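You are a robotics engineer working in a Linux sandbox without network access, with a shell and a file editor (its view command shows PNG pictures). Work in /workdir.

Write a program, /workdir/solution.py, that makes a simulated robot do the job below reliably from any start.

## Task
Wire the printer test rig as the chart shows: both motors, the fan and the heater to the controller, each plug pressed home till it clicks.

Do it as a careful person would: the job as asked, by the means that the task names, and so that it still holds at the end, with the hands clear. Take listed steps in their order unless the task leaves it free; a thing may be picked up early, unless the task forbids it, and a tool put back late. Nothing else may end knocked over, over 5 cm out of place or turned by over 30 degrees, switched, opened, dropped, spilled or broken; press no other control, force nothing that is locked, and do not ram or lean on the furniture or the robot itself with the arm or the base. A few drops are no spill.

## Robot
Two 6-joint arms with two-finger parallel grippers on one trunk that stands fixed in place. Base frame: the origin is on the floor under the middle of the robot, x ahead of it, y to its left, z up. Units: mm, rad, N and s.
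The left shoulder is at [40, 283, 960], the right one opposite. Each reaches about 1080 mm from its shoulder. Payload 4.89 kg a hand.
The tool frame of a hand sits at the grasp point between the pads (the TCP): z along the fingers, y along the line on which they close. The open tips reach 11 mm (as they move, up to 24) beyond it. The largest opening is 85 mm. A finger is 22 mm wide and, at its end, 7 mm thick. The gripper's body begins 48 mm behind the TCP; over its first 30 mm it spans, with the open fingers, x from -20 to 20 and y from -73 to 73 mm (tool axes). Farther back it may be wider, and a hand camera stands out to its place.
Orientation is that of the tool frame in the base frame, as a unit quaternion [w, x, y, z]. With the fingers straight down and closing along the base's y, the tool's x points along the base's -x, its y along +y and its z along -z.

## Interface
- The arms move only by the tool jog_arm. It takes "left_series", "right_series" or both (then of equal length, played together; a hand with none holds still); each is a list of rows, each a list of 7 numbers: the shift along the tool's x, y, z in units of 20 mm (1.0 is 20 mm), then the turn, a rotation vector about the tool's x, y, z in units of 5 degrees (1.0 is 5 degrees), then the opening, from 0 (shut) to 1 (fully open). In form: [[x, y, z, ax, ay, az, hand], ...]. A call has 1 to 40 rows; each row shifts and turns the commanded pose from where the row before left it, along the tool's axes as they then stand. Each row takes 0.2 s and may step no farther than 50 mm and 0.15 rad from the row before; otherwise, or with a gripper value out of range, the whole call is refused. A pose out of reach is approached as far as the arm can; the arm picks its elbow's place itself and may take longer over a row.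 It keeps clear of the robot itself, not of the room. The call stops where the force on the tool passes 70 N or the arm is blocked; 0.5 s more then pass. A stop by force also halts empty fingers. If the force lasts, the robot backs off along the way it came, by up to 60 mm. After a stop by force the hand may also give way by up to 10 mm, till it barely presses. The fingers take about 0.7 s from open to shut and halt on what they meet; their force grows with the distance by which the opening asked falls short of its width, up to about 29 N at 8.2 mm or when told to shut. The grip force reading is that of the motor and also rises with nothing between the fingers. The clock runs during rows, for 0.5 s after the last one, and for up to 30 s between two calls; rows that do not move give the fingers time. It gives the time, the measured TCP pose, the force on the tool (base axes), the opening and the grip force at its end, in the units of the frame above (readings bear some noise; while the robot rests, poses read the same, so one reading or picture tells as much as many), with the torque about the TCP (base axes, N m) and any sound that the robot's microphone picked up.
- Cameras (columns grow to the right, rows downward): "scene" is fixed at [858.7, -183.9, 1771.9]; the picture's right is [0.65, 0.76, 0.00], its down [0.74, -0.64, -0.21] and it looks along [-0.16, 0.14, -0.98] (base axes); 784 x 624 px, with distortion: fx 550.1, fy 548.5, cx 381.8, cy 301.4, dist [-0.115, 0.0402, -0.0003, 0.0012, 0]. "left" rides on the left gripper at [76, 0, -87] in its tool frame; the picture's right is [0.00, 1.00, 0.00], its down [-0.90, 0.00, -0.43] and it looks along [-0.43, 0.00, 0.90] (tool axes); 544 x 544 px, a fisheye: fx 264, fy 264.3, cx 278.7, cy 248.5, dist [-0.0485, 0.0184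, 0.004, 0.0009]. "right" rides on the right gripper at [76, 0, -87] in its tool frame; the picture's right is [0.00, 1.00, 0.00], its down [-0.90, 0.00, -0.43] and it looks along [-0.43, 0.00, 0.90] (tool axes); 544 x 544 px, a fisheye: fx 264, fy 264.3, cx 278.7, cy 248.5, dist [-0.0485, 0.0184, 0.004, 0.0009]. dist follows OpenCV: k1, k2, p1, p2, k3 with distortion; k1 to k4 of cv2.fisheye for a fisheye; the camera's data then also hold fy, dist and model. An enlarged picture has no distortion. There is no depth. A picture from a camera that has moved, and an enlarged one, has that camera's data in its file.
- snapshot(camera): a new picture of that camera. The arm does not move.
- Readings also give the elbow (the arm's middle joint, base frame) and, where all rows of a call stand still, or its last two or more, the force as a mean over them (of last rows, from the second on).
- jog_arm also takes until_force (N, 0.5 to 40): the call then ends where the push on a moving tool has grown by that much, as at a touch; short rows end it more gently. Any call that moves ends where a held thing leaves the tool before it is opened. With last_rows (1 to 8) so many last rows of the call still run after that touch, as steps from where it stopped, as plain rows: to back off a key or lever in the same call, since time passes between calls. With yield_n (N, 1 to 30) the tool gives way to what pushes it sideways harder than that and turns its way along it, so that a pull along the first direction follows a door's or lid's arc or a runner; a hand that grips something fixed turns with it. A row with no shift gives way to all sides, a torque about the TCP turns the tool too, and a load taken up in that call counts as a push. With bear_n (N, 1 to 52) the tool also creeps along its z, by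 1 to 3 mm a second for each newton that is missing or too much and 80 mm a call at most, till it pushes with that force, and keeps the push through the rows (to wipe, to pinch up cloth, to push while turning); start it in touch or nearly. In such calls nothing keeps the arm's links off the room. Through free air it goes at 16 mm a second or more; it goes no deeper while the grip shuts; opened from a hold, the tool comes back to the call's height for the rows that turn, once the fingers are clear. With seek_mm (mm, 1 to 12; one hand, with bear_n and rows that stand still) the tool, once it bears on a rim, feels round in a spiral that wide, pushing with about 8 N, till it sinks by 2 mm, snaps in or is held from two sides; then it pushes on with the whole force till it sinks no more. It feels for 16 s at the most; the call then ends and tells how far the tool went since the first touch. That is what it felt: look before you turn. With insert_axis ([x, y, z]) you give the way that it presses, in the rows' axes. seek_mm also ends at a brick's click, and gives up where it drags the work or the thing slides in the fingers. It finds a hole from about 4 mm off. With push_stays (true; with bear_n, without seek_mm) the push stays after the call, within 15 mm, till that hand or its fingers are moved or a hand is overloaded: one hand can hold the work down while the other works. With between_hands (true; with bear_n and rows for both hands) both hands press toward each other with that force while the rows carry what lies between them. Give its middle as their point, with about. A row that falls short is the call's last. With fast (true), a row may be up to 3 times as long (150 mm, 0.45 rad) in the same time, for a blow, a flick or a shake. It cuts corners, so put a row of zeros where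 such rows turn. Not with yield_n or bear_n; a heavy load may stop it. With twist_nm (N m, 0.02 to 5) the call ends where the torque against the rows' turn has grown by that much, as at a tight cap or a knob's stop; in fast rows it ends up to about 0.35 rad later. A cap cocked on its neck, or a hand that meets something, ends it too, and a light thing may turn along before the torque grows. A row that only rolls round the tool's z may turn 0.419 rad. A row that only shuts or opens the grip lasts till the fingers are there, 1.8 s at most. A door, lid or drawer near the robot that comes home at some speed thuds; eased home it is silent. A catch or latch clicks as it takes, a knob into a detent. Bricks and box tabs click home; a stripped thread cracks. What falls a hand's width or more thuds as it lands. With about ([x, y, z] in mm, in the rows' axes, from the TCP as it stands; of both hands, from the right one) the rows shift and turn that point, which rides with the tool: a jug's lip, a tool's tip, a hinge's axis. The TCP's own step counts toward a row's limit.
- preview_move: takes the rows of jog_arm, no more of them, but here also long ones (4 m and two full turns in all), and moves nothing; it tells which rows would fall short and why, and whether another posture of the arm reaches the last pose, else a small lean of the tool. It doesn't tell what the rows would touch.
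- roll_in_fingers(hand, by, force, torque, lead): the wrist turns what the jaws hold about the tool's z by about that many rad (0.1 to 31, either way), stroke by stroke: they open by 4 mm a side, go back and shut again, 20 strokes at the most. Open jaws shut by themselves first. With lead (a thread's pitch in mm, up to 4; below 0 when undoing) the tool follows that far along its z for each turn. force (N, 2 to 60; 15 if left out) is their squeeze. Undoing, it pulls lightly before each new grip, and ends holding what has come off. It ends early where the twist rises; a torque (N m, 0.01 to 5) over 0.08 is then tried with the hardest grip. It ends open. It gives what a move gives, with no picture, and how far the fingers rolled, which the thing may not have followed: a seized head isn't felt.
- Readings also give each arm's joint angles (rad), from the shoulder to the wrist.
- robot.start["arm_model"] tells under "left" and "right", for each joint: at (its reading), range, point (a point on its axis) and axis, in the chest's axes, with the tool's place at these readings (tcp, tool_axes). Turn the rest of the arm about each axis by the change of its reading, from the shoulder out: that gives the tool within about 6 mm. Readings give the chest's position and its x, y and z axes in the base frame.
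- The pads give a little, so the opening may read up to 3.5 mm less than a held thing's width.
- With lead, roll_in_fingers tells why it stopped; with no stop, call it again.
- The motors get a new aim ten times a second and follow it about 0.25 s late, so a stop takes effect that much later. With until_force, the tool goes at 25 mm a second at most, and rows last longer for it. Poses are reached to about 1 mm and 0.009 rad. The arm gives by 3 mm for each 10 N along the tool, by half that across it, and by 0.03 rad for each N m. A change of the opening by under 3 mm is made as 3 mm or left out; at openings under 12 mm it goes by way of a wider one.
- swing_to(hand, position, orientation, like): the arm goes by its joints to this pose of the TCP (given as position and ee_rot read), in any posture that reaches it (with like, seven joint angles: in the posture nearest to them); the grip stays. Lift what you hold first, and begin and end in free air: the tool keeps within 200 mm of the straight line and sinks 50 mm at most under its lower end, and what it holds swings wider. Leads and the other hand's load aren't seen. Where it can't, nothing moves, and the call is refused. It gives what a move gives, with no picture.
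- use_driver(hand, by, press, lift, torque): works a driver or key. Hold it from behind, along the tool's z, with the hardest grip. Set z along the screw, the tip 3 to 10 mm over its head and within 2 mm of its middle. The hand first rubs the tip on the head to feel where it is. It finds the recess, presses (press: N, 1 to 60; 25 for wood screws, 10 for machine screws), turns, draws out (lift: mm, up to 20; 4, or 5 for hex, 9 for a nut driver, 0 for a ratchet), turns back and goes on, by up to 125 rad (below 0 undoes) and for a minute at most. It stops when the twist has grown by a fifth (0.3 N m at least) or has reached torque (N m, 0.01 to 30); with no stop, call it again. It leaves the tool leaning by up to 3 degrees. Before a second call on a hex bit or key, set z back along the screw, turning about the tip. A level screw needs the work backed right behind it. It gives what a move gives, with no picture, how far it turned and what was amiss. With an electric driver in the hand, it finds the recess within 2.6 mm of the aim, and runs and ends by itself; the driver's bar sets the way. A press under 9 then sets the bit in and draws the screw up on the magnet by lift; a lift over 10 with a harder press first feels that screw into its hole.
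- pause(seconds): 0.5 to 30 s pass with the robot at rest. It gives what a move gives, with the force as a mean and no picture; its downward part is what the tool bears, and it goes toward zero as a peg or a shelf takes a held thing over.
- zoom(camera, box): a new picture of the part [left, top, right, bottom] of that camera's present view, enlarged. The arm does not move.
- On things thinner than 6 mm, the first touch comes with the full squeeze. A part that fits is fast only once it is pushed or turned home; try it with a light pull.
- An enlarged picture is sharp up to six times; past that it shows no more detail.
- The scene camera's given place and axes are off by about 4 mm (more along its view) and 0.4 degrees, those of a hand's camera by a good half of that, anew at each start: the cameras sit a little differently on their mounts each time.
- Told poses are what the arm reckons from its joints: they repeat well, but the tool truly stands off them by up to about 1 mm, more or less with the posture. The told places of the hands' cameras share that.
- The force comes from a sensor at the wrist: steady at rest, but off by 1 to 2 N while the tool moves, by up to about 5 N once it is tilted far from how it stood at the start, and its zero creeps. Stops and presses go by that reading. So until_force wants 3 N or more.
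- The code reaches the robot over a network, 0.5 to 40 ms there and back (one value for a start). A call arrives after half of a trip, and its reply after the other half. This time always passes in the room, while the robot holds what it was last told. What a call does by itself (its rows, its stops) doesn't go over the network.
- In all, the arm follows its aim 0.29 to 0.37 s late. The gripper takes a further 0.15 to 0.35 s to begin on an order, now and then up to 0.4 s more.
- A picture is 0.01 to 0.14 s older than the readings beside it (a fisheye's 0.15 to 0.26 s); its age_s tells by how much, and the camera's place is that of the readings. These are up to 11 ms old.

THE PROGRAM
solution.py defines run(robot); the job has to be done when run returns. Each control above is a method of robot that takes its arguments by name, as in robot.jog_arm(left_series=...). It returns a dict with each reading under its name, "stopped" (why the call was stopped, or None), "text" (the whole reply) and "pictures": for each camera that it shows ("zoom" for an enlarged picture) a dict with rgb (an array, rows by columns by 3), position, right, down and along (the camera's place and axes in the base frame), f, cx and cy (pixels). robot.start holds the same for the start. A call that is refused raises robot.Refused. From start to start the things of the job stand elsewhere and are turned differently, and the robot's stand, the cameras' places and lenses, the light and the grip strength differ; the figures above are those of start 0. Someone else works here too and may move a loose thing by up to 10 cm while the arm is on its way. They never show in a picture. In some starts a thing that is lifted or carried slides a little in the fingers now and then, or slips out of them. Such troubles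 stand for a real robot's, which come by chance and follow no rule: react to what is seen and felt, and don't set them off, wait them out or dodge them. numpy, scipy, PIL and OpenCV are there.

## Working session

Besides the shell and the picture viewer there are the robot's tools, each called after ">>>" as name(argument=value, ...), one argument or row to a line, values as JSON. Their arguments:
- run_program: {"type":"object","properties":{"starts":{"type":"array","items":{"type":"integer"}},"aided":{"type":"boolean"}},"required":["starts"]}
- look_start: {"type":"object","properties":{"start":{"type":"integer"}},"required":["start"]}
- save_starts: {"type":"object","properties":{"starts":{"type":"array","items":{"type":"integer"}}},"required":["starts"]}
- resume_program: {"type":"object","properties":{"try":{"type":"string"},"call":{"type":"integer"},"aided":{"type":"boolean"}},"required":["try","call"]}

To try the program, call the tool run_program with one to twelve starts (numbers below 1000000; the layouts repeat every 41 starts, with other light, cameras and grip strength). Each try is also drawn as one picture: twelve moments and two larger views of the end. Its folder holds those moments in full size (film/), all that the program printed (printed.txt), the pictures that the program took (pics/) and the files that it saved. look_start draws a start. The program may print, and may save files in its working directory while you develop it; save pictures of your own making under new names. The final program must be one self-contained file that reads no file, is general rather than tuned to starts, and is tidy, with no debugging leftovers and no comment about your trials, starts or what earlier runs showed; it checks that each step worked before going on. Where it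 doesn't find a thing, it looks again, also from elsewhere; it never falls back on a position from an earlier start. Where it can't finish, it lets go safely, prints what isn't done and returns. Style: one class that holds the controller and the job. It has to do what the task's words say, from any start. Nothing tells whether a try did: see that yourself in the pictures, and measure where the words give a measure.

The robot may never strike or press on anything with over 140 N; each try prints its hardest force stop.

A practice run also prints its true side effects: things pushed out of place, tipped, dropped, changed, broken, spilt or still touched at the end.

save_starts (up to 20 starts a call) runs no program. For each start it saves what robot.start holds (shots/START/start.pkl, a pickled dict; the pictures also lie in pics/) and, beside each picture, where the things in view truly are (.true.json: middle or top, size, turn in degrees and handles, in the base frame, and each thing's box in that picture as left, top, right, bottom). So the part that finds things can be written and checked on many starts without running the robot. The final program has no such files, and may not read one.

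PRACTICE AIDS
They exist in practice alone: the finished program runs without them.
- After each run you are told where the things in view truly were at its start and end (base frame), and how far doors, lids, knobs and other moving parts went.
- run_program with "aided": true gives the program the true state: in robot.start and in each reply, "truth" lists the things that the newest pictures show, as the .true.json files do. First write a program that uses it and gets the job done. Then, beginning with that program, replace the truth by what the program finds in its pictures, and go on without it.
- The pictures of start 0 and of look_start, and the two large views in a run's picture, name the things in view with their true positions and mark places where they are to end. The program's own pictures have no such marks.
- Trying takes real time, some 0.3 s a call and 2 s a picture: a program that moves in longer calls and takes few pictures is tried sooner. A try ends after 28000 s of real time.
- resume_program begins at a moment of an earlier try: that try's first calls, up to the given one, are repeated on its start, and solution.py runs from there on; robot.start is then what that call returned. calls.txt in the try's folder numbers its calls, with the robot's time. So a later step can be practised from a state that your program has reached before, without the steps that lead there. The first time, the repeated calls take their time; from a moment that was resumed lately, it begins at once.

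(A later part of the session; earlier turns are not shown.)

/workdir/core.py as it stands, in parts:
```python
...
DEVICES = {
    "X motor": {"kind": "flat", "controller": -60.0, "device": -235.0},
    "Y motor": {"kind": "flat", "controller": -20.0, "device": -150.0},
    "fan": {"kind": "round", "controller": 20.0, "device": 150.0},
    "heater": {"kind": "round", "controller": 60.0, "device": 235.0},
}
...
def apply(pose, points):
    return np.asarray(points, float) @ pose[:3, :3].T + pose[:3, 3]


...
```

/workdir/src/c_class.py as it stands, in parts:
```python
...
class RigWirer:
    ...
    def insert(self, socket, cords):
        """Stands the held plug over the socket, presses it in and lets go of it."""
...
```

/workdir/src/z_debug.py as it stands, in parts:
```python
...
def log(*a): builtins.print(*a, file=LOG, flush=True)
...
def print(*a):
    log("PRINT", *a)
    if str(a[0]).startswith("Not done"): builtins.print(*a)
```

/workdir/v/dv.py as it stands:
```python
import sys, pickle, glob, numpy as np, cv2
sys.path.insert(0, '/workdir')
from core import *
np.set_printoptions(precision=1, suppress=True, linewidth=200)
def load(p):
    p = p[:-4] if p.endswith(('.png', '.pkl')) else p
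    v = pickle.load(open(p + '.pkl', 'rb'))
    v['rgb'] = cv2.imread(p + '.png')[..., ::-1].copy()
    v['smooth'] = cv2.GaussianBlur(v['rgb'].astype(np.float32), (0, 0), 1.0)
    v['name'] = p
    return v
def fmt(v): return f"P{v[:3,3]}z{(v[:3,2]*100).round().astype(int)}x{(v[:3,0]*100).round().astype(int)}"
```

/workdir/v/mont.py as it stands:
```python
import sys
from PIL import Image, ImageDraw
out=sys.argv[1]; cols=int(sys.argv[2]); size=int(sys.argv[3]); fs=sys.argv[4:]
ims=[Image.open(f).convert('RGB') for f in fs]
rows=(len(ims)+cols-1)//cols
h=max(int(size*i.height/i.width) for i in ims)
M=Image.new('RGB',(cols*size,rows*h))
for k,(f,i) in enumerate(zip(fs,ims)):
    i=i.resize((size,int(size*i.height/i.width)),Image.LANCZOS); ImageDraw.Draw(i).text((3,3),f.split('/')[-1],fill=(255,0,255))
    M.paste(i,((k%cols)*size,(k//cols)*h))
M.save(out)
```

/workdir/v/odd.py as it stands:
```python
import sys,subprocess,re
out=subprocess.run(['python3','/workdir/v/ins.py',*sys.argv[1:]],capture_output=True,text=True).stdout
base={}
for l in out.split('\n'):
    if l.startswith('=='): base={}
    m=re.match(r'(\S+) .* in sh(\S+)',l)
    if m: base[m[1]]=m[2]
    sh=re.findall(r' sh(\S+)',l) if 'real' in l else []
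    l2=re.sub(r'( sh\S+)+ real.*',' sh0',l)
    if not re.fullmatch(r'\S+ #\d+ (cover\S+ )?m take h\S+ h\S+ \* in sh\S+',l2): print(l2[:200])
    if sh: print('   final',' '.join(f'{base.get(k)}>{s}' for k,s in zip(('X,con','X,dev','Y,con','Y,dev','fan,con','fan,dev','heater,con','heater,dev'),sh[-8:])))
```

>>> run_program(
  starts=[84,85,87,89,90,91,92,93,94,95,96,97],
  aided=true,
)

```text
start 84: the program ran to its end; ended at 566 s after 371 calls; force stops 0; side effects: none; picture: runs/038_start84/film.png
truly, at the start (base frame, mm): red lead middle [366.0, -177.0, 743.0]; red plug middle [261.0, -136.0, 747.0], turned -32.0 degrees; red plug middle [285.0, -99.0, 747.0], turned -24.0 degrees; green lead middle [502.0, 1.0, 743.0]; green plug middle [405.0, -52.0, 747.0], turned 19.0 degrees; green plug middle [387.0, -12.0, 747.0], turned 46.0 degrees; blue lead middle [880.0, -94.0, 742.0]; blue plug middle [971.0, -157.0, 746.0], turned 147.0 degrees; blue plug middle [989.0, -119.0, 746.0], turned -44.0 degrees; yellow lead middle [885.0, -46.0, 744.0]; yellow plug middle [998.0, -31.0, 746.0], turned 22.0 degrees; yellow plug middle [978.0, 9.0, 746.0], turned 142.0 degrees; wiring chart middle [613.0, 334.0, 873.0], turned -1.0 degrees
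truly, at the end (base frame, mm): red lead middle [490.0, 72.0, 885.0]; red plug middle [570.0, 82.0, 790.0], turned 0.0 degrees; red plug middle [395.0, 82.0, 791.0], turned 0.0 degrees; green lead middle [554.0, 137.0, 814.0]; green plug middle [610.0, 82.0, 791.0], turned 180.0 degrees; green plug middle [480.0, 82.0, 790.0], turned 0.0 degrees; blue lead middle [707.0, 139.0, 816.0]; blue plug middle [650.0, 82.0, 792.0], turned -149.0 degrees; blue plug middle [780.0, 82.0, 792.0], turned -89.0 degrees; yellow lead middle [760.0, 81.0, 803.0]; yellow plug middle [690.0, 82.0, 792.0], turned -150.0 degrees; yellow plug middle [865.0, 82.0, 792.0], turned -86.0 degrees

start 85: the program ran to its end; ended at 678 s after 414 calls; force stops 0; side effects: none; picture: runs/038_start85/film.png
truly, at the start (base frame, mm): red lead middle [450.0, -98.0, 743.0]; red plug middle [357.0, -163.0, 747.0], turned 23.0 degrees; red plug middle [340.0, -122.0, 747.0], turned 32.0 degrees; green lead middle [339.0, 33.0, 743.0]; green plug middle [271.0, 71.0, 747.0], turned -22.0 degrees; green plug middle [267.0, 115.0, 747.0], turned 85.0 degrees; blue lead middle [794.0, -188.0, 742.0]; blue plug middle [905.0, -189.0, 746.0], turned 149.0 degrees; blue plug middle [897.0, -146.0, 746.0], turned -164.0 degrees; yellow lead middle [737.0, -68.0, 742.0]; yellow plug middle [848.0, -53.0, 746.0], turned -145.0 degrees; yellow plug middle [834.0, -12.0, 746.0], turned -167.0 degrees; wiring chart middle [710.0, 332.0, 873.0], turned -2.0 degrees
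truly, at the end (base frame, mm): red lead middle [513.0, 70.0, 803.0]; red plug middle [570.0, 82.0, 790.0], turned 0.0 degrees; red plug middle [395.0, 82.0, 791.0], turned 0.0 degrees; green lead middle [569.0, 53.0, 793.0]; green plug middle [610.0, 82.0, 790.0], turned 1.0 degrees; green plug middle [480.0, 82.0, 791.0], turned -1.0 degrees; blue lead middle [739.0, 64.0, 807.0]; blue plug middle [650.0, 82.0, 792.0], turned -150.0 degrees; blue plug middle [780.0, 82.0, 792.0], turned -92.0 degrees; yellow lead middle [777.0, 134.0, 863.0]; yellow plug middle [690.0, 82.0, 792.0], turned -150.0 degrees; yellow plug middle [865.0, 82.0, 792.0], turned -85.0 degrees

start 87: the program ran to its end; ended at 591 s after 372 calls; force stops 0; side effects: none; picture: runs/038_start87/film.png
truly, at the start (base frame, mm): red lead middle [427.0, -252.0, 743.0]; red plug middle [316.0, -229.0, 747.0], turned -23.0 degrees; red plug middle [333.0, -189.0, 747.0], turned -14.0 degrees; green lead middle [375.0, -96.0, 743.0]; green plug middle [262.0, -96.0, 747.0], turned -18.0 degrees; green plug middle [271.0, -53.0, 747.0], turned -1.0 degrees; blue lead middle [719.0, -212.0, 742.0]; blue plug middle [823.0, -251.0, 746.0], turned 128.0 degrees; blue plug middle [831.0, -208.0, 746.0], turned 175.0 degrees; yellow lead middle [809.0, -101.0, 742.0]; yellow plug middle [908.0, -148.0, 746.0], turned -176.0 degrees; yellow plug middle [921.0, -106.0, 746.0], turned 154.0 degrees; wiring chart middle [632.0, 242.0, 873.0], turned -2.0 degrees
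truly, at the end (base frame, mm): red lead middle [491.0, -10.0, 885.0]; red plug middle [570.0, -18.0, 790.0], turned 1.0 degrees; red plug middle [395.0, -18.0, 790.0], turned 0.0 degrees; green lead middle [574.0, 29.0, 813.0]; green plug middle [610.0, -18.0, 790.0], turned 1.0 degrees; green plug middle [480.0, -18.0, 790.0], turned 0.0 degrees; blue lead middle [710.0, 44.0, 823.0]; blue plug middle [650.0, -18.0, 792.0], turned -150.0 degrees; blue plug middle [780.0, -18.0, 792.0], turned -90.0 degrees; yellow lead middle [750.0, -5.0, 816.0]; yellow plug middle [691.0, -18.0, 792.0], turned -120.0 degrees; yellow plug middle [865.0, -18.0, 792.0], turned -90.0 degrees

start 89: the program ran to its end; ended at 834 s after 529 calls; force stops 0; side effects: none; picture: runs/038_start89/film.png
truly, at the start (base frame, mm): red lead middle [518.0, -13.0, 744.0]; red plug middle [405.0, -25.0, 747.0], turned 25.0 degrees; red plug middle [409.0, 19.0, 748.0], turned -5.0 degrees; green lead middle [430.0, 51.0, 743.0]; green plug middle [318.0, 65.0, 747.0], turned -44.0 degrees; green plug middle [331.0, 107.0, 747.0], turned -7.0 degrees; blue lead middle [758.0, 23.0, 742.0]; blue plug middle [860.0, -22.0, 746.0], turned 126.0 degrees; blue plug middle [870.0, 21.0, 746.0], turned -118.0 degrees; yellow lead middle [892.0, 35.0, 742.0]; yellow plug middle [993.0, -20.0, 746.0], turned 129.0 degrees; yellow plug middle [990.0, 24.0, 746.0], turned -128.0 degrees; wiring chart middle [568.0, 457.0, 873.0], turned -1.0 degrees
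truly, at the end (base frame, mm): red lead middle [557.0, 208.0, 822.0]; red plug middle [620.0, 182.0, 790.0], turned 0.0 degrees; red plug middle [445.0, 182.0, 791.0], turned 1.0 degrees; green lead middle [623.0, 234.0, 826.0]; green plug middle [660.0, 182.0, 790.0], turned 1.0 degrees; green plug middle [530.0, 182.0, 790.0], turned 0.0 degrees; blue lead middle [761.0, 231.0, 812.0]; blue plug middle [830.0, 182.0, 792.0], turned -90.0 degrees; blue plug middle [700.0, 182.0, 792.0], turned -166.0 degrees; yellow lead middle [851.0, 167.0, 807.0]; yellow plug middle [740.0, 182.0, 792.0], turned 93.0 degrees; yellow plug middle [915.0, 181.0, 792.0], turned -131.0 degrees

start 90: the program ran to its end; ended at 1126 s after 768 calls; force stops 0; side effects: none; picture: runs/038_start90/film.png
truly, at the start (base frame, mm): red lead middle [381.0, -98.0, 743.0]; red plug middle [272.0, -130.0, 747.0], turned 5.0 degrees; red plug middle [268.0, -86.0, 747.0], turned 12.0 degrees; green lead middle [548.0, -97.0, 743.0]; green plug middle [441.0, -60.0, 747.0], turned -53.0 degrees; green plug middle [463.0, -22.0, 747.0], turned -20.0 degrees; blue lead middle [772.0, -44.0, 743.0]; blue plug middle [844.0, -128.0, 746.0], turned 50.0 degrees; blue plug middle [872.0, -95.0, 746.0], turned -40.0 degrees; yellow lead middle [847.0, -42.0, 742.0]; yellow plug middle [958.0, -53.0, 746.0], turned 99.0 degrees; yellow plug middle [952.0, -10.0, 746.0], turned 142.0 degrees; wiring chart middle [584.0, 324.0, 873.0], turned -1.0 degrees
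truly, at the end (base frame, mm): red lead middle [504.0, 109.0, 826.0]; red plug middle [570.0, 82.0, 790.0], turned 1.0 degrees; red plug middle [395.0, 82.0, 790.0], turned 0.0 degrees; green lead middle [556.0, 115.0, 878.0]; green plug middle [610.0, 82.0, 790.0], turned 1.0 degrees; green plug middle [480.0, 82.0, 791.0], turned 0.0 degrees; blue lead middle [708.0, 72.0, 795.0]; blue plug middle [780.0, 82.0, 792.0], turned -90.0 degrees; blue plug middle [650.0, 82.0, 792.0], turned 88.0 degrees; yellow lead middle [759.0, 84.0, 804.0]; yellow plug middle [690.0, 82.0, 792.0], turned -151.0 degrees; yellow plug middle [865.0, 81.0, 792.0], turned -89.0 degrees
Not done: the fan lead is not plugged in at its device end.

start 91: the program ran to its end; ended at 577 s after 373 calls; force stops 0; side effects: none; picture: runs/038_start91/film.png
truly, at the start (base frame, mm): red lead middle [548.0, -135.0, 743.0]; red plug middle [437.0, -154.0, 747.0], turned -2.0 degrees; red plug middle [438.0, -110.0, 747.0], turned 7.0 degrees; green lead middle [387.0, 11.0, 743.0]; green plug middle [287.0, 16.0, 747.0], turned -7.0 degrees; green plug middle [283.0, 60.0, 747.0], turned 59.0 degrees; blue lead middle [749.0, -63.0, 742.0]; blue plug middle [828.0, -142.0, 746.0], turned 104.0 degrees; blue plug middle [852.0, -105.0, 746.0], turned 151.0 degrees; yellow lead middle [848.0, -3.0, 742.0]; yellow plug middle [945.0, -58.0, 746.0], turned 178.0 degrees; yellow plug middle [959.0, -16.0, 746.0], turned 156.0 degrees; wiring chart middle [690.0, 360.0, 873.0], turned -1.0 degrees
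truly, at the end (base frame, mm): red lead middle [507.0, 105.0, 809.0]; red plug middle [570.0, 82.0, 790.0], turned 1.0 degrees; red plug middle [395.0, 82.0, 790.0], turned 0.0 degrees; green lead middle [566.0, 119.0, 814.0]; green plug middle [610.0, 82.0, 790.0], turned -1.0 degrees; green plug middle [480.0, 82.0, 791.0], turned 1.0 degrees; blue lead middle [709.0, 140.0, 816.0]; blue plug middle [650.0, 81.0, 792.0], turned -150.0 degrees; blue plug middle [780.0, 82.0, 792.0], turned -89.0 degrees; yellow lead middle [761.0, 80.0, 804.0]; yellow plug middle [690.0, 82.0, 792.0], turned -149.0 degrees; yellow plug middle [865.0, 82.0, 792.0], turned -89.0 degrees

start 92: the program ran to its end; ended at 701 s after 452 calls; force stops 0; side effects: none; picture: runs/038_start92/film.png
truly, at the start (base frame, mm): red lead middle [478.0, -34.0, 743.0]; red plug middle [369.0, -63.0, 747.0], turned 3.0 degrees; red plug middle [366.0, -19.0, 747.0], turned 12.0 degrees; green lead middle [591.0, 97.0, 743.0]; green plug middle [503.0, 33.0, 747.0], turned 28.0 degrees; green plug middle [479.0, 70.0, 747.0], turned 68.0 degrees; blue lead middle [843.0, 2.0, 742.0]; blue plug middle [943.0, -47.0, 746.0], turned 124.0 degrees; blue plug middle [954.0, -4.0, 746.0], turned 171.0 degrees; yellow lead middle [923.0, 110.0, 743.0]; yellow plug middle [1007.0, 126.0, 746.0], turned -13.0 degrees; yellow plug middle [1014.0, 169.0, 746.0], turned -102.0 degrees; wiring chart middle [773.0, 440.0, 873.0], turned -6.0 degrees
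truly, at the end (base frame, mm): red lead middle [541.0, 186.0, 886.0]; red plug middle [620.0, 182.0, 790.0], turned 0.0 degrees; red plug middle [445.0, 182.0, 790.0], turned 0.0 degrees; green lead middle [605.0, 238.0, 818.0]; green plug middle [660.0, 182.0, 790.0], turned 180.0 degrees; green plug middle [530.0, 182.0, 790.0], turned -1.0 degrees; blue lead middle [758.0, 241.0, 820.0]; blue plug middle [700.0, 181.0, 792.0], turned -148.0 degrees; blue plug middle [830.0, 182.0, 792.0], turned -89.0 degrees; yellow lead middle [822.0, 200.0, 807.0]; yellow plug middle [915.0, 181.0, 792.0], turned -130.0 degrees; yellow plug middle [740.0, 181.0, 792.0], turned 156.0 degrees

start 93: the program ran to its end; ended at 583 s after 371 calls; force stops 0; side effects: none; picture: runs/038_start93/film.png
truly, at the start (base frame, mm): red lead middle [385.0, -260.0, 743.0]; red plug middle [276.0, -228.0, 747.0], turned -28.0 degrees; red plug middle [297.0, -189.0, 747.0], turned -19.0 degrees; green lead middle [386.0, -81.0, 743.0]; green plug middle [297.0, -119.0, 747.0], turned 19.0 degrees; green plug middle [270.0, -83.0, 747.0], turned 143.0 degrees; blue lead middle [884.0, -263.0, 742.0]; blue plug middle [991.0, -231.0, 746.0], turned 166.0 degrees; blue plug middle [971.0, -192.0, 746.0], turned -147.0 degrees; yellow lead middle [835.0, -103.0, 742.0]; yellow plug middle [944.0, -128.0, 746.0], turned -166.0 degrees; yellow plug middle [945.0, -84.0, 746.0], turned 172.0 degrees; wiring chart middle [656.0, 227.0, 873.0], turned 1.0 degrees
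truly, at the end (base frame, mm): red lead middle [507.0, 4.0, 811.0]; red plug middle [570.0, -18.0, 791.0], turned 0.0 degrees; red plug middle [395.0, -18.0, 790.0], turned 0.0 degrees; green lead middle [555.0, 31.0, 816.0]; green plug middle [610.0, -18.0, 790.0], turned -180.0 degrees; green plug middle [480.0, -18.0, 790.0], turned 0.0 degrees; blue lead middle [734.0, -38.0, 807.0]; blue plug middle [650.0, -18.0, 792.0], turned -151.0 degrees; blue plug middle [780.0, -18.0, 792.0], turned -92.0 degrees; yellow lead middle [764.0, -28.0, 805.0]; yellow plug middle [690.0, -18.0, 792.0], turned -151.0 degrees; yellow plug middle [865.0, -18.0, 792.0], turned -87.0 degrees

start 94: the program ran to its end; ended at 636 s after 425 calls; force stops 0; side effects: none; picture: runs/038_start94/film.png
truly, at the start (base frame, mm): red lead middle [474.0, -120.0, 743.0]; red plug middle [376.0, -177.0, 747.0], turned 18.0 degrees; red plug middle [362.0, -135.0, 747.0], turned 27.0 degrees; green lead middle [530.0, -17.0, 743.0]; green plug middle [422.0, -50.0, 747.0], turned -1.0 degrees; green plug middle [418.0, -7.0, 747.0], turned 17.0 degrees; blue lead middle [758.0, -181.0, 742.0]; blue plug middle [869.0, -190.0, 746.0], turned 145.0 degrees; blue plug middle [864.0, -146.0, 746.0], turned -168.0 degrees; yellow lead middle [749.0, 4.0, 742.0]; yellow plug middle [841.0, -50.0, 746.0], turned 153.0 degrees; yellow plug middle [862.0, -11.0, 746.0], turned 156.0 degrees; wiring chart middle [713.0, 328.0, 873.0], turned 0.0 degrees
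truly, at the end (base frame, mm): red lead middle [496.0, 129.0, 858.0]; red plug middle [570.0, 82.0, 790.0], turned 1.0 degrees; red plug middle [395.0, 82.0, 791.0], turned 1.0 degrees; green lead middle [550.0, 141.0, 820.0]; green plug middle [610.0, 82.0, 790.0], turned 180.0 degrees; green plug middle [480.0, 82.0, 790.0], turned 0.0 degrees; blue lead middle [710.0, 137.0, 822.0]; blue plug middle [650.0, 81.0, 793.0], turned -163.0 degrees; blue plug middle [780.0, 82.0, 792.0], turned -62.0 degrees; yellow lead middle [754.0, 88.0, 809.0]; yellow plug middle [690.0, 81.0, 792.0], turned -149.0 degrees; yellow plug middle [865.0, 81.0, 792.0], turned -60.0 degrees

start 95: the program ran to its end; ended at 562 s after 371 calls; force stops 0; side effects: none; picture: runs/038_start95/film.png
truly, at the start (base frame, mm): red lead middle [535.0, -92.0, 744.0]; red plug middle [441.0, -151.0, 747.0], turned 85.0 degrees; red plug middle [424.0, -118.0, 748.0], turned 28.0 degrees; green lead middle [513.0, -57.0, 743.0]; green plug middle [401.0, -64.0, 747.0], turned 113.0 degrees; green plug middle [407.0, -19.0, 747.0], turned 103.0 degrees; blue lead middle [742.0, -149.0, 742.0]; blue plug middle [853.0, -162.0, 746.0], turned 143.0 degrees; blue plug middle [849.0, -118.0, 746.0], turned -170.0 degrees; yellow lead middle [792.0, -15.0, 742.0]; yellow plug middle [896.0, -54.0, 746.0], turned -173.0 degrees; yellow plug middle [903.0, -11.0, 746.0], turned 165.0 degrees; wiring chart middle [657.0, 323.0, 873.0], turned -1.0 degrees
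truly, at the end (base frame, mm): red lead middle [505.0, 110.0, 820.0]; red plug middle [570.0, 82.0, 791.0], turned 0.0 degrees; red plug middle [395.0, 82.0, 791.0], turned 0.0 degrees; green lead middle [552.0, 137.0, 813.0]; green plug middle [610.0, 82.0, 790.0], turned -180.0 degrees; green plug middle [480.0, 82.0, 791.0], turned 1.0 degrees; blue lead middle [709.0, 141.0, 825.0]; blue plug middle [650.0, 82.0, 792.0], turned -150.0 degrees; blue plug middle [780.0, 82.0, 792.0], turned -87.0 degrees; yellow lead middle [760.0, 85.0, 806.0]; yellow plug middle [690.0, 82.0, 792.0], turned -150.0 degrees; yellow plug middle [865.0, 81.0, 792.0], turned -87.0 degrees

start 96: the program ran to its end; ended at 565 s after 373 calls; force stops 0; side effects: none; picture: runs/038_start96/film.png
truly, at the start (base frame, mm): red lead middle [518.0, -187.0, 743.0]; red plug middle [405.0, -180.0, 747.0], turned -15.0 degrees; red plug middle [416.0, -138.0, 747.0], turned -6.0 degrees; green lead middle [511.0, -36.0, 743.0]; green plug middle [401.0, -65.0, 747.0], turned -4.0 degrees; green plug middle [399.0, -21.0, 747.0], turned 14.0 degrees; blue lead middle [950.0, -90.0, 742.0]; blue plug middle [1062.0, -83.0, 746.0], turned 152.0 degrees; blue plug middle [1051.0, -41.0, 746.0], turned -161.0 degrees; yellow lead middle [764.0, -21.0, 742.0]; yellow plug middle [868.0, -60.0, 746.0], turned -173.0 degrees; yellow plug middle [875.0, -16.0, 746.0], turned 165.0 degrees; wiring chart middle [636.0, 351.0, 873.0], turned 2.0 degrees
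truly, at the end (base frame, mm): red lead middle [543.0, 112.0, 876.0]; red plug middle [620.0, 82.0, 790.0], turned 1.0 degrees; red plug middle [445.0, 82.0, 791.0], turned 0.0 degrees; green lead middle [602.0, 137.0, 813.0]; green plug middle [660.0, 82.0, 790.0], turned 180.0 degrees; green plug middle [530.0, 82.0, 790.0], turned 0.0 degrees; blue lead middle [758.0, 139.0, 817.0]; blue plug middle [700.0, 82.0, 792.0], turned -150.0 degrees; blue plug middle [830.0, 82.0, 792.0], turned -85.0 degrees; yellow lead middle [827.0, 138.0, 854.0]; yellow plug middle [740.0, 82.0, 792.0], turned -150.0 degrees; yellow plug middle [915.0, 82.0, 792.0], turned -99.0 degrees

start 97: the program ran to its end; ended at 654 s after 406 calls; force stops 0; side effects: none; picture: runs/038_start97/film.png
truly, at the start (base frame, mm): red lead middle [359.0, -1.0, 743.0]; red plug middle [249.0, -27.0, 747.0], turned 5.0 degrees; red plug middle [248.0, 17.0, 747.0], turned 9.0 degrees; green lead middle [343.0, 32.0, 746.0]; green plug middle [272.0, 62.0, 747.0], turned 128.0 degrees; green plug middle [264.0, 105.0, 747.0], turned 101.0 degrees; blue lead middle [787.0, -201.0, 742.0]; blue plug middle [896.0, -179.0, 746.0], turned -86.0 degrees; blue plug middle [879.0, -138.0, 746.0], turned -99.0 degrees; yellow lead middle [846.0, -58.0, 742.0]; yellow plug middle [956.0, -72.0, 746.0], turned -160.0 degrees; yellow plug middle [953.0, -28.0, 746.0], turned 179.0 degrees; wiring chart middle [678.0, 341.0, 873.0], turned -3.0 degrees
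truly, at the end (base frame, mm): red lead middle [500.0, 73.0, 806.0]; red plug middle [570.0, 82.0, 790.0], turned 179.0 degrees; red plug middle [395.0, 82.0, 791.0], turned 0.0 degrees; green lead middle [565.0, 47.0, 794.0]; green plug middle [610.0, 82.0, 790.0], turned 0.0 degrees; green plug middle [480.0, 82.0, 790.0], turned 0.0 degrees; blue lead middle [739.0, 64.0, 807.0]; blue plug middle [650.0, 82.0, 792.0], turned -149.0 degrees; blue plug middle [780.0, 82.0, 792.0], turned -91.0 degrees; yellow lead middle [775.0, 140.0, 835.0]; yellow plug middle [690.0, 82.0, 792.0], turned -150.0 degrees; yellow plug middle [865.0, 82.0, 792.0], turned -89.0 degrees
```

```bash
cd /workdir; python3 v/odd.py runs/038_*
```

```text
== runs/038_start84
   final 0.21>0.05 0.32>0.35 -0.0>0.32 0.14>0.19 0.54>0.35 0.42>0.65 0.55>0.87 0.70>0.49
== runs/038_start85
Y,con #69 m RELOCATE#78 !'the plug lay awkwardly and was moved')
Y,con #89 m RELOCATE#98 !'the plug lay awkwardly and was moved')
heater,con #350 m take h077:.58 SWEEP@077 h078:.58 SWEEP@079 * in sh0
   final 0.43>0.38 0.56>0.75 0.45>0.14 0.57>0.46 0.75>0.77 0.96>0.82 1.26>1.01 1.24>1.08
== runs/038_start87
   final -0.2>-0.3 -0.4>-0.0 -0.3>-0.3 -0.3>-0.2 0.53>0.45 0.49>0.56 0.67>0.62 0.55>0.57
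== runs/038_start89
fan,con #230 m !'no place for the camera')
fan,con #238 m RELOCATE#247 !'the plug lay awkwardly and was moved')
fan,con #267 m !'no place for the camera')
heater,dev #315 m take h073:.62 h074:.69 SWEEP@075 * in sh-0.3
heater,con #356 m RELOCATE#365 !'the plug lay awkwardly and was moved')
heater,con #385 m RELOCATE#394 !'the plug lay awkwardly and was moved')
heater,con #405 m RELOCATE#414 !'the plug lay awkwardly and was moved')
heater,con #425 m RELOCATE#434 !'the plug lay awkwardly and was moved')
heater,con #445 m RELOCATE#454 !'the plug lay awkwardly and was moved')
   final 0.02>-0.0 0.26>0.21 -0.2>-0.1 -0.1>-0.0 0.23>0.22 0.25>0.15 0.79>0.49 -0.3>-0.3
== runs/038_start90
fan,dev #191 m m RELOCATE#209 !'an awkward plug cannot be reached')
fan,con #260 m RELOCATE#269 !'the plug lay awkwardly and was moved')
heater,con #372 m take h087:.61 h088:.64 * in sh0.28 sh-0.0 sh0.07 sh-0.3 sh-0.0 sh0.02 sh0.61 sh0.47 sh0.19
fan,dev #439 m m RELOCATE#457 !'an awkward plug cannot be reached')
fan,dev #468 m m RELOCATE#487 !'an awkward plug cannot be reached')
fan,dev #498 m m RELOCATE#516 !'an awkward plug cannot be reached')
fan,dev #527 m !'no place for the camera')
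fan,dev #535 m !'no place for the camera')
fan,dev #543 m !'no place for the camera') sh-0.3 sh0.33 sh-0.0 sh-0.2 sh0.13 sh0.56 sh-0.0
fan,dev #575 m !'no place for the camera')
fan,dev #586 m !'no place for the camera')
fan,dev #597 m !'no place for the camera')
fan,dev #605 m !'no place for the camera')
fan,dev #613 m m !'no place for the camera')
fan,dev #627 m !'no place for the camera') sh-0.2 sh0.09 sh-0.1 sh-0.2 sh-0.1 sh0.46 sh0.01
fan,dev #659 m m RELOCATE#677 !'an awkward plug cannot be reached')
fan,dev #688 m !'no place for the camera')
fan,dev #696 m m !'no place for the camera')
fan,dev #710 m !'no place for the camera')
fan,dev #718 m m !'no place for the camera')
fan,dev #732 m !'no place for the camera') sh0
   final -0.3>-0.2 -0.2>0.13 -0.2>-0.2 -0.0>0.12 0.27>-0.1 -0.2>0.34 0.28>0.26
== runs/038_start91
Y,con #69 m take h023:.63 h024:.63 SWEEP@025 * in sh-0.6
   final -0.5>-0.6 -0.5>-0.8 -0.6>-0.8 -0.5>-0.4 -0.1>-0.3 -0.4>-0.5 -0.4>-0.2 -0.2>-0.1
== runs/038_start92
heater,dev #272 m m RELOCATE#284 !'the plug lay awkwardly and was moved')
heater,con #344 m RELOCATE#356 !'the plug lay awkwardly and was moved')
heater,con #367 m RELOCATE#376 !'the plug lay awkwardly and was moved')
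   final -0.4>-0.5 -0.6>-0.2 -0.4>-0.4 -0.4>-0.7 0.06>0.06 0.19>-0.0 0.31>0.63 -0.2>-0.3
== runs/038_start93
   final 0.49>0.59 0.18>0.41 0.02>-0.0 0.11>0.01 0.77>0.65 0.47>0.51 0.45>0.31 0.36>0.73
== runs/038_start94
heater,dev #267 m take h063:.61 h064:.61 in PRESS_FROM_BEHIND#305 in sh4.42 !'the plug is not home')
heater,dev #327 sh4.41 PULL_OUT#333 h069:.60 h070:.57 * in sh-0.3
   final -0.4>-0.3 -0.0>0.31 -0.3>-0.3 -0.2>-0.4 0.14>0.02 0.04>0.08 0.01>0.25 -0.3>-0.4
== runs/038_start95
X,con #149 m take h039:.60 h040:.65 SWEEP@041 * in sh0.04
   final 0.04>0.31 0.09>0.26 0.39>0.17 0.41>-0.0 0.86>0.75 0.73>0.98 0.99>1.03 0.91>0.62
== runs/038_start96
   final -0.5>-0.6 -0.2>-0.2 -0.3>-0.2 -0.2>-0.1 0.52>0.15 0.11>0.32 0.30>0.25 -0.0>0.22
== runs/038_start97
Y,dev #29 m take h015:.64 h016:.67 in PRESS_FROM_BEHIND#67 * in sh0.10
Y,con #82 m RELOCATE#91 !'the plug lay awkwardly and was moved')
heater,con #342 m take h074:.60 SWEEP@074 h075:.66 SWEEP@076 * in sh0
   final -0.0>0.11 0.11>0.09 -0.2>-0.0 0.10>-0.0 0.54>0.63 0.16>0.11 0.56>0.70 0.02>0.37
```

```bash
cd /workdir && grep -n -A12 "> standing_height \[fan,device\]" runs/038_start90/log.txt | grep -E "pic|fit_plug|standing_height|cords_on" | sed -E 's/x\[[^]]*\]//g' | cut -c1-120 | head -40; grep -E "< cords_on" runs/038_start90/log.txt | tr '\n' ' '
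```

```text
388:> standing_height [fan,device] #257
390-    pic v059_standing_height
391-< fit_plug [P[779.8  81.7 780.6]z[   0    0 -100],0.79]
392-< standing_height -0.22
395-> cords_on [fan,controller] #261
396-    pic v060_cords_on
397-< cords_on 0 0
400-    pic v061_fetch
657:> standing_height [fan,device] #430
659-    pic v097_standing_height
660-< fit_plug [P[779.9  81.7 781.5]z[   0    0 -100],0.86]
661-< standing_height 0.61
662-> standing_height [heater,controller] #433
664-    pic v098_standing_height
665-< fit_plug [P[689.9  81.8 781.3]z[   0    1 -100],1.00]
666-< standing_height 0.47
667-> standing_height [heater,device] #436
669-    pic v099_standing_height
< cords_on 0 0 < cords_on 0 0 < cords_on 0 0 < cords_on 0 0 < cords_on 0 0 < cords_on 0 0 < cords_on 1 0 < cords_on 35 0 < cords_on 0 0 < cords_on 0 0 < cords_on 0 0 < cords_on 0 0 < cords_on 0 0 < cords_on 0 0 < cords_on 0 0 < cords_on 0 0 < cords_on 0 0 < cords_on 0 0 < cords_on 85 106 < cords_on 81 108 < cords_on 83 106 < cords_on 84 105 < cords_on 82 108 < cords_on 83 106 < cords_on 83 109 < cords_on 85 108 < cords_on 83 103 < cords_on 80 106 < cords_on 84 106 < cords_on 82 106 < cords_on 82 108 < cords_on 83 104 < cords_on 85 107 < cords_on 86 104 < cords_on 84 109 < cords_on 84 104 
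```

```bash
cd /workdir && sed -n 672,700p runs/038_start90/log.txt | sed -E 's/x\[[^]]*\]//g' | cut -c1-130; python3 v/mont.py /tmp/m.png 4 440 runs/038_start90/d/v059*.png runs/038_start90/d/v097*.png runs/038_start90/d/v100*.png runs/038_start90/d/v101*.png
```

```text
> connect [fan,device] #439
    440 t657.2 P[779.8  99.5 935.3]z[  0  14 -99] F [-0.2  0.3  0.1] w 25.7 0.0 
> cords_on [fan,device] #440
    pic v100_cords_on
< cords_on 85 106
> fetch [fan,device] #442
    443 t660.0 P[831.  -22.8 999.6]z[  -1    0 -100] F [-0.6  0.4  0. ] w 25.7 0.1 
    pic v101_fetch
> measure fan P[1082.3    1.5  747.9]z[-98  22   0] #445
    446 t664.9 P[1033.2  -42.1  864.5]z[ 70  20 -69] F [-1.3  0.7 -0.3] w 25.7 0.1 
    pic v102_measure
< fit_plug [P[1117.4  -32.   747. ]z[-38 -93   0],0.25]
    449 t670.3 P[1035.1  -87.5  830.3]z[ 46  33 -82] F [-0.9  1.2 -0.2] w 25.7 0.0 
    pic v103_measure
< fit_plug [P[1153.2  -15.4  731.1]z[-39 -89 -26],0.31]
< measure [P[1117.7  -32.9  747.9]z[-34 -94   0],None]
> measure fan P[1078.4   64.3  747.9]z[  -9 -100    0] #451
    452 t678.8 P[1001.8   61.9  859.8]z[ 57  41 -71] F [-1.8  1.5 -0.6] w 25.7 0.0 
    pic v104_measure
< fit_plug [P[1057.4  137.4  747. ]z[-83  56   0],0.22]
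    455 t686.5 P[999.2  36.1 814.2]z[ 46  51 -73] F [-1.2  1.8  0.4] w 25.7 0.0 
    pic v105_measure
< fit_plug [P[1083.1  140.3  752.3]z[-75  27  60],0.32]
< measure [P[1061.5  137.7  747.9]z[-87  50   0],None]
> relocate [fan,device] P[1117.7  -32.9  747.9]z[-34 -94   0] None #457
> plan_relocation [fan,device] P[1117.7  -32.9  747.9]z[-34 -94   0] None #457
    458 t695.1 P[1007.1  -29.8  911.9]z[ 58  38 -72] F [-1.2  1.8 -0.2] w 25.7 0.0 
    pic v106_plan_relocation
    461 t699.0 P[1037.5  -59.1  920.5]z[ 53  45 -72] F [-1.6  1.6 -0.5] w 25.7 0.1 
```

View /tmp/m.png

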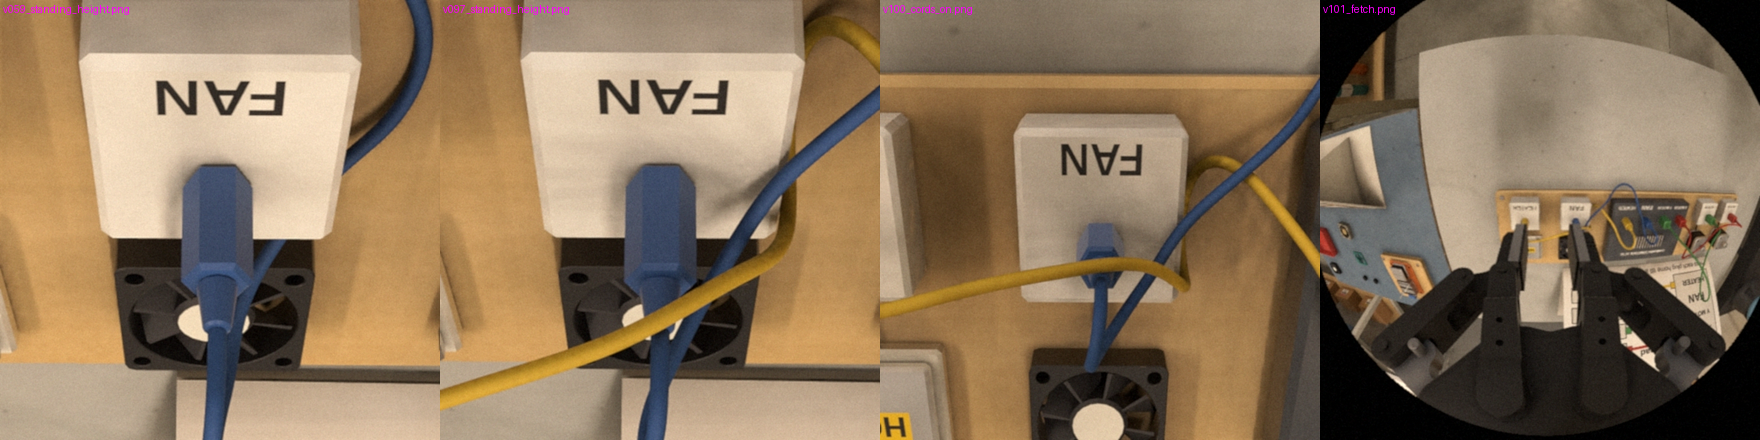

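```bash
cd /workdir && awk '/> connect \[fan,controller\]/{c++} c>=1 && c<=3' runs/038_start89/log.txt | grep -E "^[<>!]|pic" | sed -E 's/x\[[^]]*\]//g' | cut -c1-150 | head -50;  awk '/> connect \[heater,controller\]/{c++} c>=1 && c<=6' runs/038_start89/log.txt | grep -E "^[<>!]|pic" | grep -v -E "cords_on|recover" | sed -E 's/x\[[^]]*\]//g' | cut -c1-190 | head -70
```

```text
> connect [fan,controller] #230
> cords_on [fan,controller] #231
    pic v051_cords_on
< cords_on 0 0
> fetch [fan,controller] #233
    pic v052_fetch
> measure fan P[1145.1  235.3  747.4]z[-100    0    0] #236
! measure Setback('no place for the camera')
! fetch Setback('no place for the camera')
! connect Setback('no place for the camera')
> recover [fan,controller] #236
> connect [fan,controller] #238
> cords_on [fan,controller] #239
    pic v053_cords_on
< cords_on 0 0
> fetch [fan,controller] #241
    pic v054_fetch
> measure fan P[880.3  16.  747.4]z[ 97 -26   0] #244
    pic v055_measure
< fit_plug [P[881.   17.9 746.6]z[ 98 -22   0],0.97]
< measure [P[881.   17.9 746.6]z[ 98 -22   0],{..}]
< finger_room [12.00,45.00]
> relocate [fan,controller] P[881.   17.9 746.6]z[ 98 -22   0] {..} #247
> plan_relocation [fan,controller] P[881.   17.9 746.6]z[ 98 -22   0] {..} #247
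< finger_room [12.00,45.00]
    pic v056_plan_relocation
    pic v057_plan_relocation
    pic v058_plan_relocation
< plan_relocation [19.00,P[797.8  78.5 764.4]z[   0    0 -100],P[797.8  78.5 899.4]z[   0    0 -100],[P[814.7  -0.  906.4]z[   0    0 -100],P[804.7  1
! fetch Setback('the plug lay awkwardly and was moved')
! connect Setback('the plug lay awkwardly and was moved')
> recover [fan,controller] #265
> connect [fan,controller] #267
> cords_on [fan,controller] #268
    pic v059_cords_on
< cords_on 0 0
> fetch [fan,controller] #270
    pic v060_fetch
> measure fan P[1169.4  238.1  747.4]z[94 34  0] #273
! measure Setback('no place for the camera')
! fetch Setback('no place for the camera')
! connect Setback('no place for the camera')
> recover [fan,controller] #273
> connect [heater,controller] #356
> fetch [heater,controller] #359
    pic v078_fetch
> measure heater P[947.9  55.2 747.4]z[ 26 -97   0] #362
    pic v079_measure
< fit_plug [P[948.3  56.1 746.6]z[ 29 -96   0],1.00]
< measure [P[948.3  56.1 746.6]z[ 29 -96   0],{..}]
< finger_room [45.00,45.00]
> relocate [heater,controller] P[948.3  56.1 746.6]z[ 29 -96   0] {..} #365
> plan_relocation [heater,controller] P[948.3  56.1 746.6]z[ 29 -96   0] {..} #365
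< finger_room [45.00,45.00]
    pic v080_plan_relocation
    pic v081_plan_relocation
    pic v082_plan_relocation
< plan_relocation [19.00,P[930.7  92.3 770.1]z[ 20  74 -64],P[937.4  70.9 848.8]z[ 20  74 -64],[P[789.7  -0.6 850. ]z[ -7  76 -64],P[788.2   2.1 794.9]z[ -7  76 -64],P[778.8  18.3 771.3]z[ -
! fetch Setback('the plug lay awkwardly and was moved')
! connect Setback('the plug lay awkwardly and was moved')
> connect [heater,controller] #385
> fetch [heater,controller] #388
    pic v084_fetch
> measure heater P[757.8 -11.  747.4]z[-68 -74   0] #391
    pic v085_measure
< fit_plug [P[756.6 -10.5 746.5]z[-68 -74   0],0.98]
< measure [P[756.6 -10.5 746.5]z[-68 -74   0],{..}]
< finger_room [45.00,45.00]
> relocate [heater,controller] P[756.6 -10.5 746.5]z[-68 -74   0] {..} #394
> plan_relocation [heater,controller] P[756.6 -10.5 746.5]z[-68 -74   0] {..} #394
< finger_room [45.00,45.00]
< plan_relocation [26.00,P[764.7  -1.7 765.5]z[   0    0 -100],P[764.7  -1.7 835.5]z[   0    0 -100],[P[719.7  -8.3 841.4]z[   0    0 -100],P[719.7 -18.3 792.4]z[   0    0 -100],P[719.7  -8.
! fetch Setback('the plug lay awkwardly and was moved')
! connect Setback('the plug lay awkwardly and was moved')
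> connect [heater,controller] #405
> fetch [heater,controller] #408
    pic v087_fetch
> measure heater P[713.1 -11.4 747.4]z[-77 -64   0] #411
    pic v088_measure
< fit_plug [P[712.   -9.9 746.5]z[-76 -65   0],0.90]
< measure [P[712.   -9.9 746.5]z[-76 -65   0],{..}]
< finger_room [45.00,45.00]
> relocate [heater,controller] P[712.   -9.9 746.5]z[-76 -65   0] {..} #414
> plan_relocation [heater,controller] P[712.   -9.9 746.5]z[-76 -65   0] {..} #414
< finger_room [45.00,45.00]
< plan_relocation [26.00,P[721.1  -2.1 765.5]z[   0    0 -100],P[721.1  -2.1 835.5]z[   0    0 -100],[P[679.7  26.7 841.4]z[   0    0 -100],P[679.7  16.7 792.4]z[   0    0 -100],P[679.7  26.
! fetch Setback('the plug lay awkwardly and was moved')
! connect Setback('the plug lay awkwardly and was moved')
> connect [heater,controller] #425
> fetch [heater,controller] #428
    pic v090_fetch
> measure heater P[679.   27.2 747.4]z[-74 -68   0] #431
    pic v091_measure
< fit_plug [P[676.7  28.2 746.5]z[-74 -68   0],0.92]
< measure [P[676.7  28.2 746.5]z[-74 -68   0],{..}]
< finger_room [45.00,45.00]
> relocate [heater,controller] P[676.7  28.2 746.5]z[-74 -68   0] {..} #434
> plan_relocation [heater,controller] P[676.7  28.2 746.5]z[-74 -68   0] {..} #434
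< finger_room [45.00,45.00]
< plan_relocation [26.00,P[685.5  36.3 765.5]z[   0    0 -100],P[685.5  36.3 835.5]z[   0    0 -100],[P[759.7  26.7 841.4]z[   0    0 -100],P[764.7  18.  792.4]z[   0    0 -100],P[759.7  26.
! fetch Setback('the plug lay awkwardly and was moved')
! connect Setback('the plug lay awkwardly and was moved')
> connect [heater,controller] #445
> fetch [heater,controller] #448
    pic v093_fetch
> measure heater P[752.4  14.4 747.4]z[-50 -87   0] #451
    pic v094_measure
< fit_plug [P[750.4  14.9 746.6]z[-51 -86   0],0.98]
< measure [P[750.4  14.9 746.6]z[-51 -86   0],{..}]
< finger_room [45.00,45.00]
> relocate [heater,controller] P[750.4  14.9 746.6]z[-51 -86   0] {..} #454
> plan_relocation [heater,controller] P[750.4  14.9 746.6]z[-51 -86   0] {..} #454
< finger_room [45.00,45.00]
```

```bash
cd /workdir && cat > /tmp/rel.py <<'EOF'
import sys,re,glob
sys.path.insert(0,'/workdir/v')
from dv import *
def P(s): return [(np.array(a.split(),float),np.array(re.findall(r'-?\d+',b),float)/100) for a,b in re.findall(r'P\[([^]]*)\]z\[([^]]*)\]',s)]
ang=lambda v: np.degrees(np.arctan2(v[1],v[0]))
wrap=lambda a:(a+180)%360-180
for run in sorted(glob.glob('runs/02[789]_*')+glob.glob('runs/03[0168]_*')+sys.argv[1:]):
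    L=open(run+'/log.txt').read().split('\n')
    for i,l in enumerate(L):
        if l.startswith('> relocate'):
            sock=tuple(re.match(r'> relocate \[(.*?),(.*?)\]',l).groups()); before=P(l)[0]
        m=re.match(r'\s+pic (v\d+\S*)',l)
        if m: pic=m[1]
        if l.startswith('< plan_relocation'):
            ps=P(l)
            if len(ps)<5: continue
            v=pickle.load(open(run+'/d/'+pic+'.pkl','rb')); rig=v['rig']
            d=ps[3][0]-ps[4][0]; trail=(np.hypot(*d[:2])-10)/0.2
            anchor=[apply(rig,(DEVICES[s[0]][s[1]],0,34)) for s in v['seated'] if s[0]==sock[0]]
            nxt=next((k for k in range(i,len(L)) if L[k].startswith('< measure')),None)
            why=next(x for x in L[i:] if x.startswith('! connect'))[19:45]
            if nxt is None or not P(L[nxt]): continue
            after=P(L[nxt])[0]
            res=next(x for x in L[nxt:] if x.startswith(('> take','> relocate')))[2:6]
            out=after[0]-anchor[0] if anchor else np.full(3,np.nan)
            print(run[5:].ljust(12),sock[0][:4],sock[1][:3],f'trail {trail:4.0f} before {ang(before[1]):5.0f} plan {ang(d):5.0f} got {ang(after[1]):5.0f} outward {ang(out):5.0f} dist {np.hypot(*out[:2]):4.0f} | want-out {wrap(ang(d)-ang(out)):5.0f} got-out {wrap(ang(after[1])-ang(out)):5.0f} err {wrap(ang(after[1])-ang(d)):5.0f}',apply(np.linalg.inv(rig),after[0])[:2].round(),res,'' if 'awkwardly' in why else why)
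EOF
python3 /tmp/rel.py
```

```text
027_start10  heat dev trail   86 before    -5 plan   -30 got    71 outward   nan dist  nan | want-out   nan got-out   nan err   101 [304. -56.] take 
027_start10  heat con trail   65 before   -55 plan   -60 got   -81 outward  -107 dist  224 | want-out    47 got-out    26 err   -21 [ 168. -214.] take 
027_start15  Y mo con trail   40 before  -165 plan  -150 got  -127 outward  -127 dist  231 | want-out   -23 got-out     0 err    23 [-289. -185.] take 
027_start6   Y mo con trail   43 before  -162 plan  -150 got  -142 outward  -127 dist  238 | want-out   -23 got-out   -15 err     8 [-294. -189.] take 
027_start6   heat con trail   40 before  -112 plan   -90 got  -119 outward  -120 dist  262 | want-out    30 got-out     0 err   -29 [ 105. -227.] take 
028_start41  heat con trail   61 before   -15 plan   -30 got   -10 outward   -74 dist  217 | want-out    44 got-out    64 err    20 [ 294. -209.] take 
028_start45  Y mo con trail   48 before    -7 plan   -30 got   -37 outward   -47 dist  222 | want-out    17 got-out    10 err    -7 [   2. -162.] take 
028_start45  fan con trail   85 before   -50 plan   -60 got   -63 outward   -76 dist  237 | want-out    16 got-out    13 err    -3 [ 207. -230.] take 
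028_start48  fan con trail   49 before   -15 plan   -60 got   -81 outward   -86 dist  228 | want-out    26 got-out     5 err   -21 [ 164. -228.] take 
028_start48  heat con trail   53 before   -65 plan   -60 got   -59 outward   -76 dist  129 | want-out    16 got-out    17 err     1 [ 267. -125.] relo 
028_start48  heat con trail   72 before   -60 plan   -60 got   -91 outward  -141 dist  223 | want-out    81 got-out    50 err   -31 [  61. -140.] relo 
028_start48  heat con trail   99 before   -95 plan   -60 got   -50 outward  -112 dist  191 | want-out    52 got-out    61 err    10 [ 164. -178.] take 
028_start49  fan con trail   48 before   -63 plan   -60 got   -60 outward   -76 dist  237 | want-out    16 got-out    16 err    -0 [ 208. -230.] take 
028_start58  Y mo con trail   40 before    -2 plan   -30 got   -32 outward   -46 dist  224 | want-out    16 got-out    14 err    -2 [   7. -160.] take 
028_start59  fan con trail  117 before   -25 plan   -60 got   -93 outward  -101 dist  238 | want-out    41 got-out     8 err   -33 [ 106. -233.] relo 
028_start59  fan con trail   47 before   -90 plan   -90 got  -102 outward  -120 dist  229 | want-out    30 got-out    18 err   -12 [  37. -199.] take 
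030_start43  heat con trail  119 before   -55 plan   180 got   -57 outward  -179 dist  175 | want-out    -1 got-out   122 err   123 [60. -4.] relo the fingers missed the cor
030_start43  heat con trail  187 before   -55 plan  -150 got   -62 outward  -178 dist  177 | want-out    28 got-out   116 err    88 [58. -5.] relo the arm was stopped: stopp
030_start43  heat con trail   75 before   -60 plan   180 got   -62 outward  -178 dist  177 | want-out    -2 got-out   116 err   118 [58. -5.] relo the fingers missed the cor
030_start43  heat con trail  183 before   -60 plan  -120 got   -77 outward  -117 dist  101 | want-out    -3 got-out    40 err    43 [189. -90.] take 
030_start43  heat con trail   86 before   -65 plan   -30 got   -60 outward   -92 dist   96 | want-out    62 got-out    32 err   -30 [231. -96.] take the arm was stopped: stopp
030_start44  Y mo con trail   40 before   180 plan   180 got  -179 outward  -140 dist  181 | want-out   -40 got-out   -40 err     1 [-288. -117.] take 
030_start47  heat con trail   42 before  -110 plan   -90 got   -62 outward  -112 dist  252 | want-out    22 got-out    50 err    28 [ 140. -233.] take 
030_start51  heat dev trail   93 before    -7 plan   -30 got    63 outward   nan dist  nan | want-out   nan got-out   nan err    93 [289. -81.] take 
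030_start56  Y mo con trail   43 before  -165 plan  -150 got  -147 outward  -125 dist  240 | want-out   -26 got-out   -22 err     3 [-286. -198.] take 
030_start60  heat con trail  158 before    33 plan   -60 got     0 outward   -22 dist  117 | want-out   -38 got-out    22 err    60 [343. -44.] take the fingers missed the cor
030_start82  fan con trail   42 before   -55 plan   -30 got   -18 outward   -50 dist  233 | want-out    20 got-out    33 err    13 [ 299. -179.] take 
030_start82  heat con trail   43 before    -2 plan   -30 got   -80 outward  -108 dist  184 | want-out    78 got-out    29 err   -49 [ 178. -175.] take 
030_start86  fan con trail   82 before   -50 plan   -60 got   -61 outward   -75 dist  235 | want-out    15 got-out    15 err    -1 [ 210. -227.] take 
030_start88  heat con trail   42 before  -110 plan   -90 got   -64 outward  -113 dist  255 | want-out    23 got-out    49 err    26 [ 135. -234.] take 
031_start47  heat con trail    0 before  -109 plan   -60 got   -66 outward   -99 dist  241 | want-out    39 got-out    33 err    -6 [ 197. -238.] take 
031_start82  fan con trail   42 before   -53 plan   -30 got    -9 outward   -50 dist  230 | want-out    20 got-out    41 err    21 [ 297. -177.] take 
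031_start82  heat con trail   58 before    -8 plan   -30 got   -35 outward   -85 dist  229 | want-out    55 got-out    50 err    -5 [ 255. -228.] take 
038_start85  Y mo con trail    0 before  -177 plan   180 got  -152 outward  -145 dist  144 | want-out   -35 got-out    -7 err    28 [-268.  -83.] relo 
038_start85  Y mo con trail    0 before  -152 plan  -120 got   -74 outward   -87 dist  215 | want-out   -33 got-out    13 err    46 [-139. -214.] take 
038_start89  fan con trail  100 before   -13 plan   -60 got   -59 outward   -88 dist  222 | want-out    28 got-out    29 err     1 [ 159. -222.] take 
038_start89  heat con trail   44 before   -73 plan   -60 got  -133 outward  -129 dist  249 | want-out    70 got-out    -3 err   -73 [  77. -192.] relo 
038_start89  heat con trail    0 before  -133 plan   -90 got  -139 outward  -137 dist  279 | want-out    47 got-out    -3 err   -49 [  32. -192.] relo 
038_start89  heat con trail    0 before  -139 plan   -90 got  -137 outward  -147 dist  283 | want-out    57 got-out    10 err   -47 [  -3. -153.] relo 
038_start89  heat con trail    0 before  -137 plan   -60 got  -121 outward  -135 dist  234 | want-out    74 got-out    14 err   -61 [  71. -167.] relo 
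038_start89  heat con trail    0 before  -121 plan   -60 got  -106 outward  -125 dist  282 | want-out    65 got-out    18 err   -46 [  75. -232.] take 
038_start90  fan con trail   52 before   -50 plan   -30 got   -33 outward   -54 dist  237 | want-out    24 got-out    21 err    -3 [ 289. -192.] take 
038_start92  heat dev trail  142 before    -9 plan   -30 got    -2 outward   nan dist  nan | want-out   nan got-out   nan err    28 [ 273. -114.] take 
038_start92  heat con trail    0 before  -130 plan   -60 got   -96 outward  -111 dist  214 | want-out    51 got-out    14 err   -36 [ 159. -200.] relo 
038_start92  heat con trail    0 before   -96 plan   -60 got   -87 outward  -119 dist  230 | want-out    59 got-out    33 err   -26 [ 122. -201.] take 
038_start97  Y mo con trail    0 before  -158 plan  -150 got  -112 outward  -123 dist  236 | want-out   -27 got-out    12 err    38 [-280. -197.] take 
```

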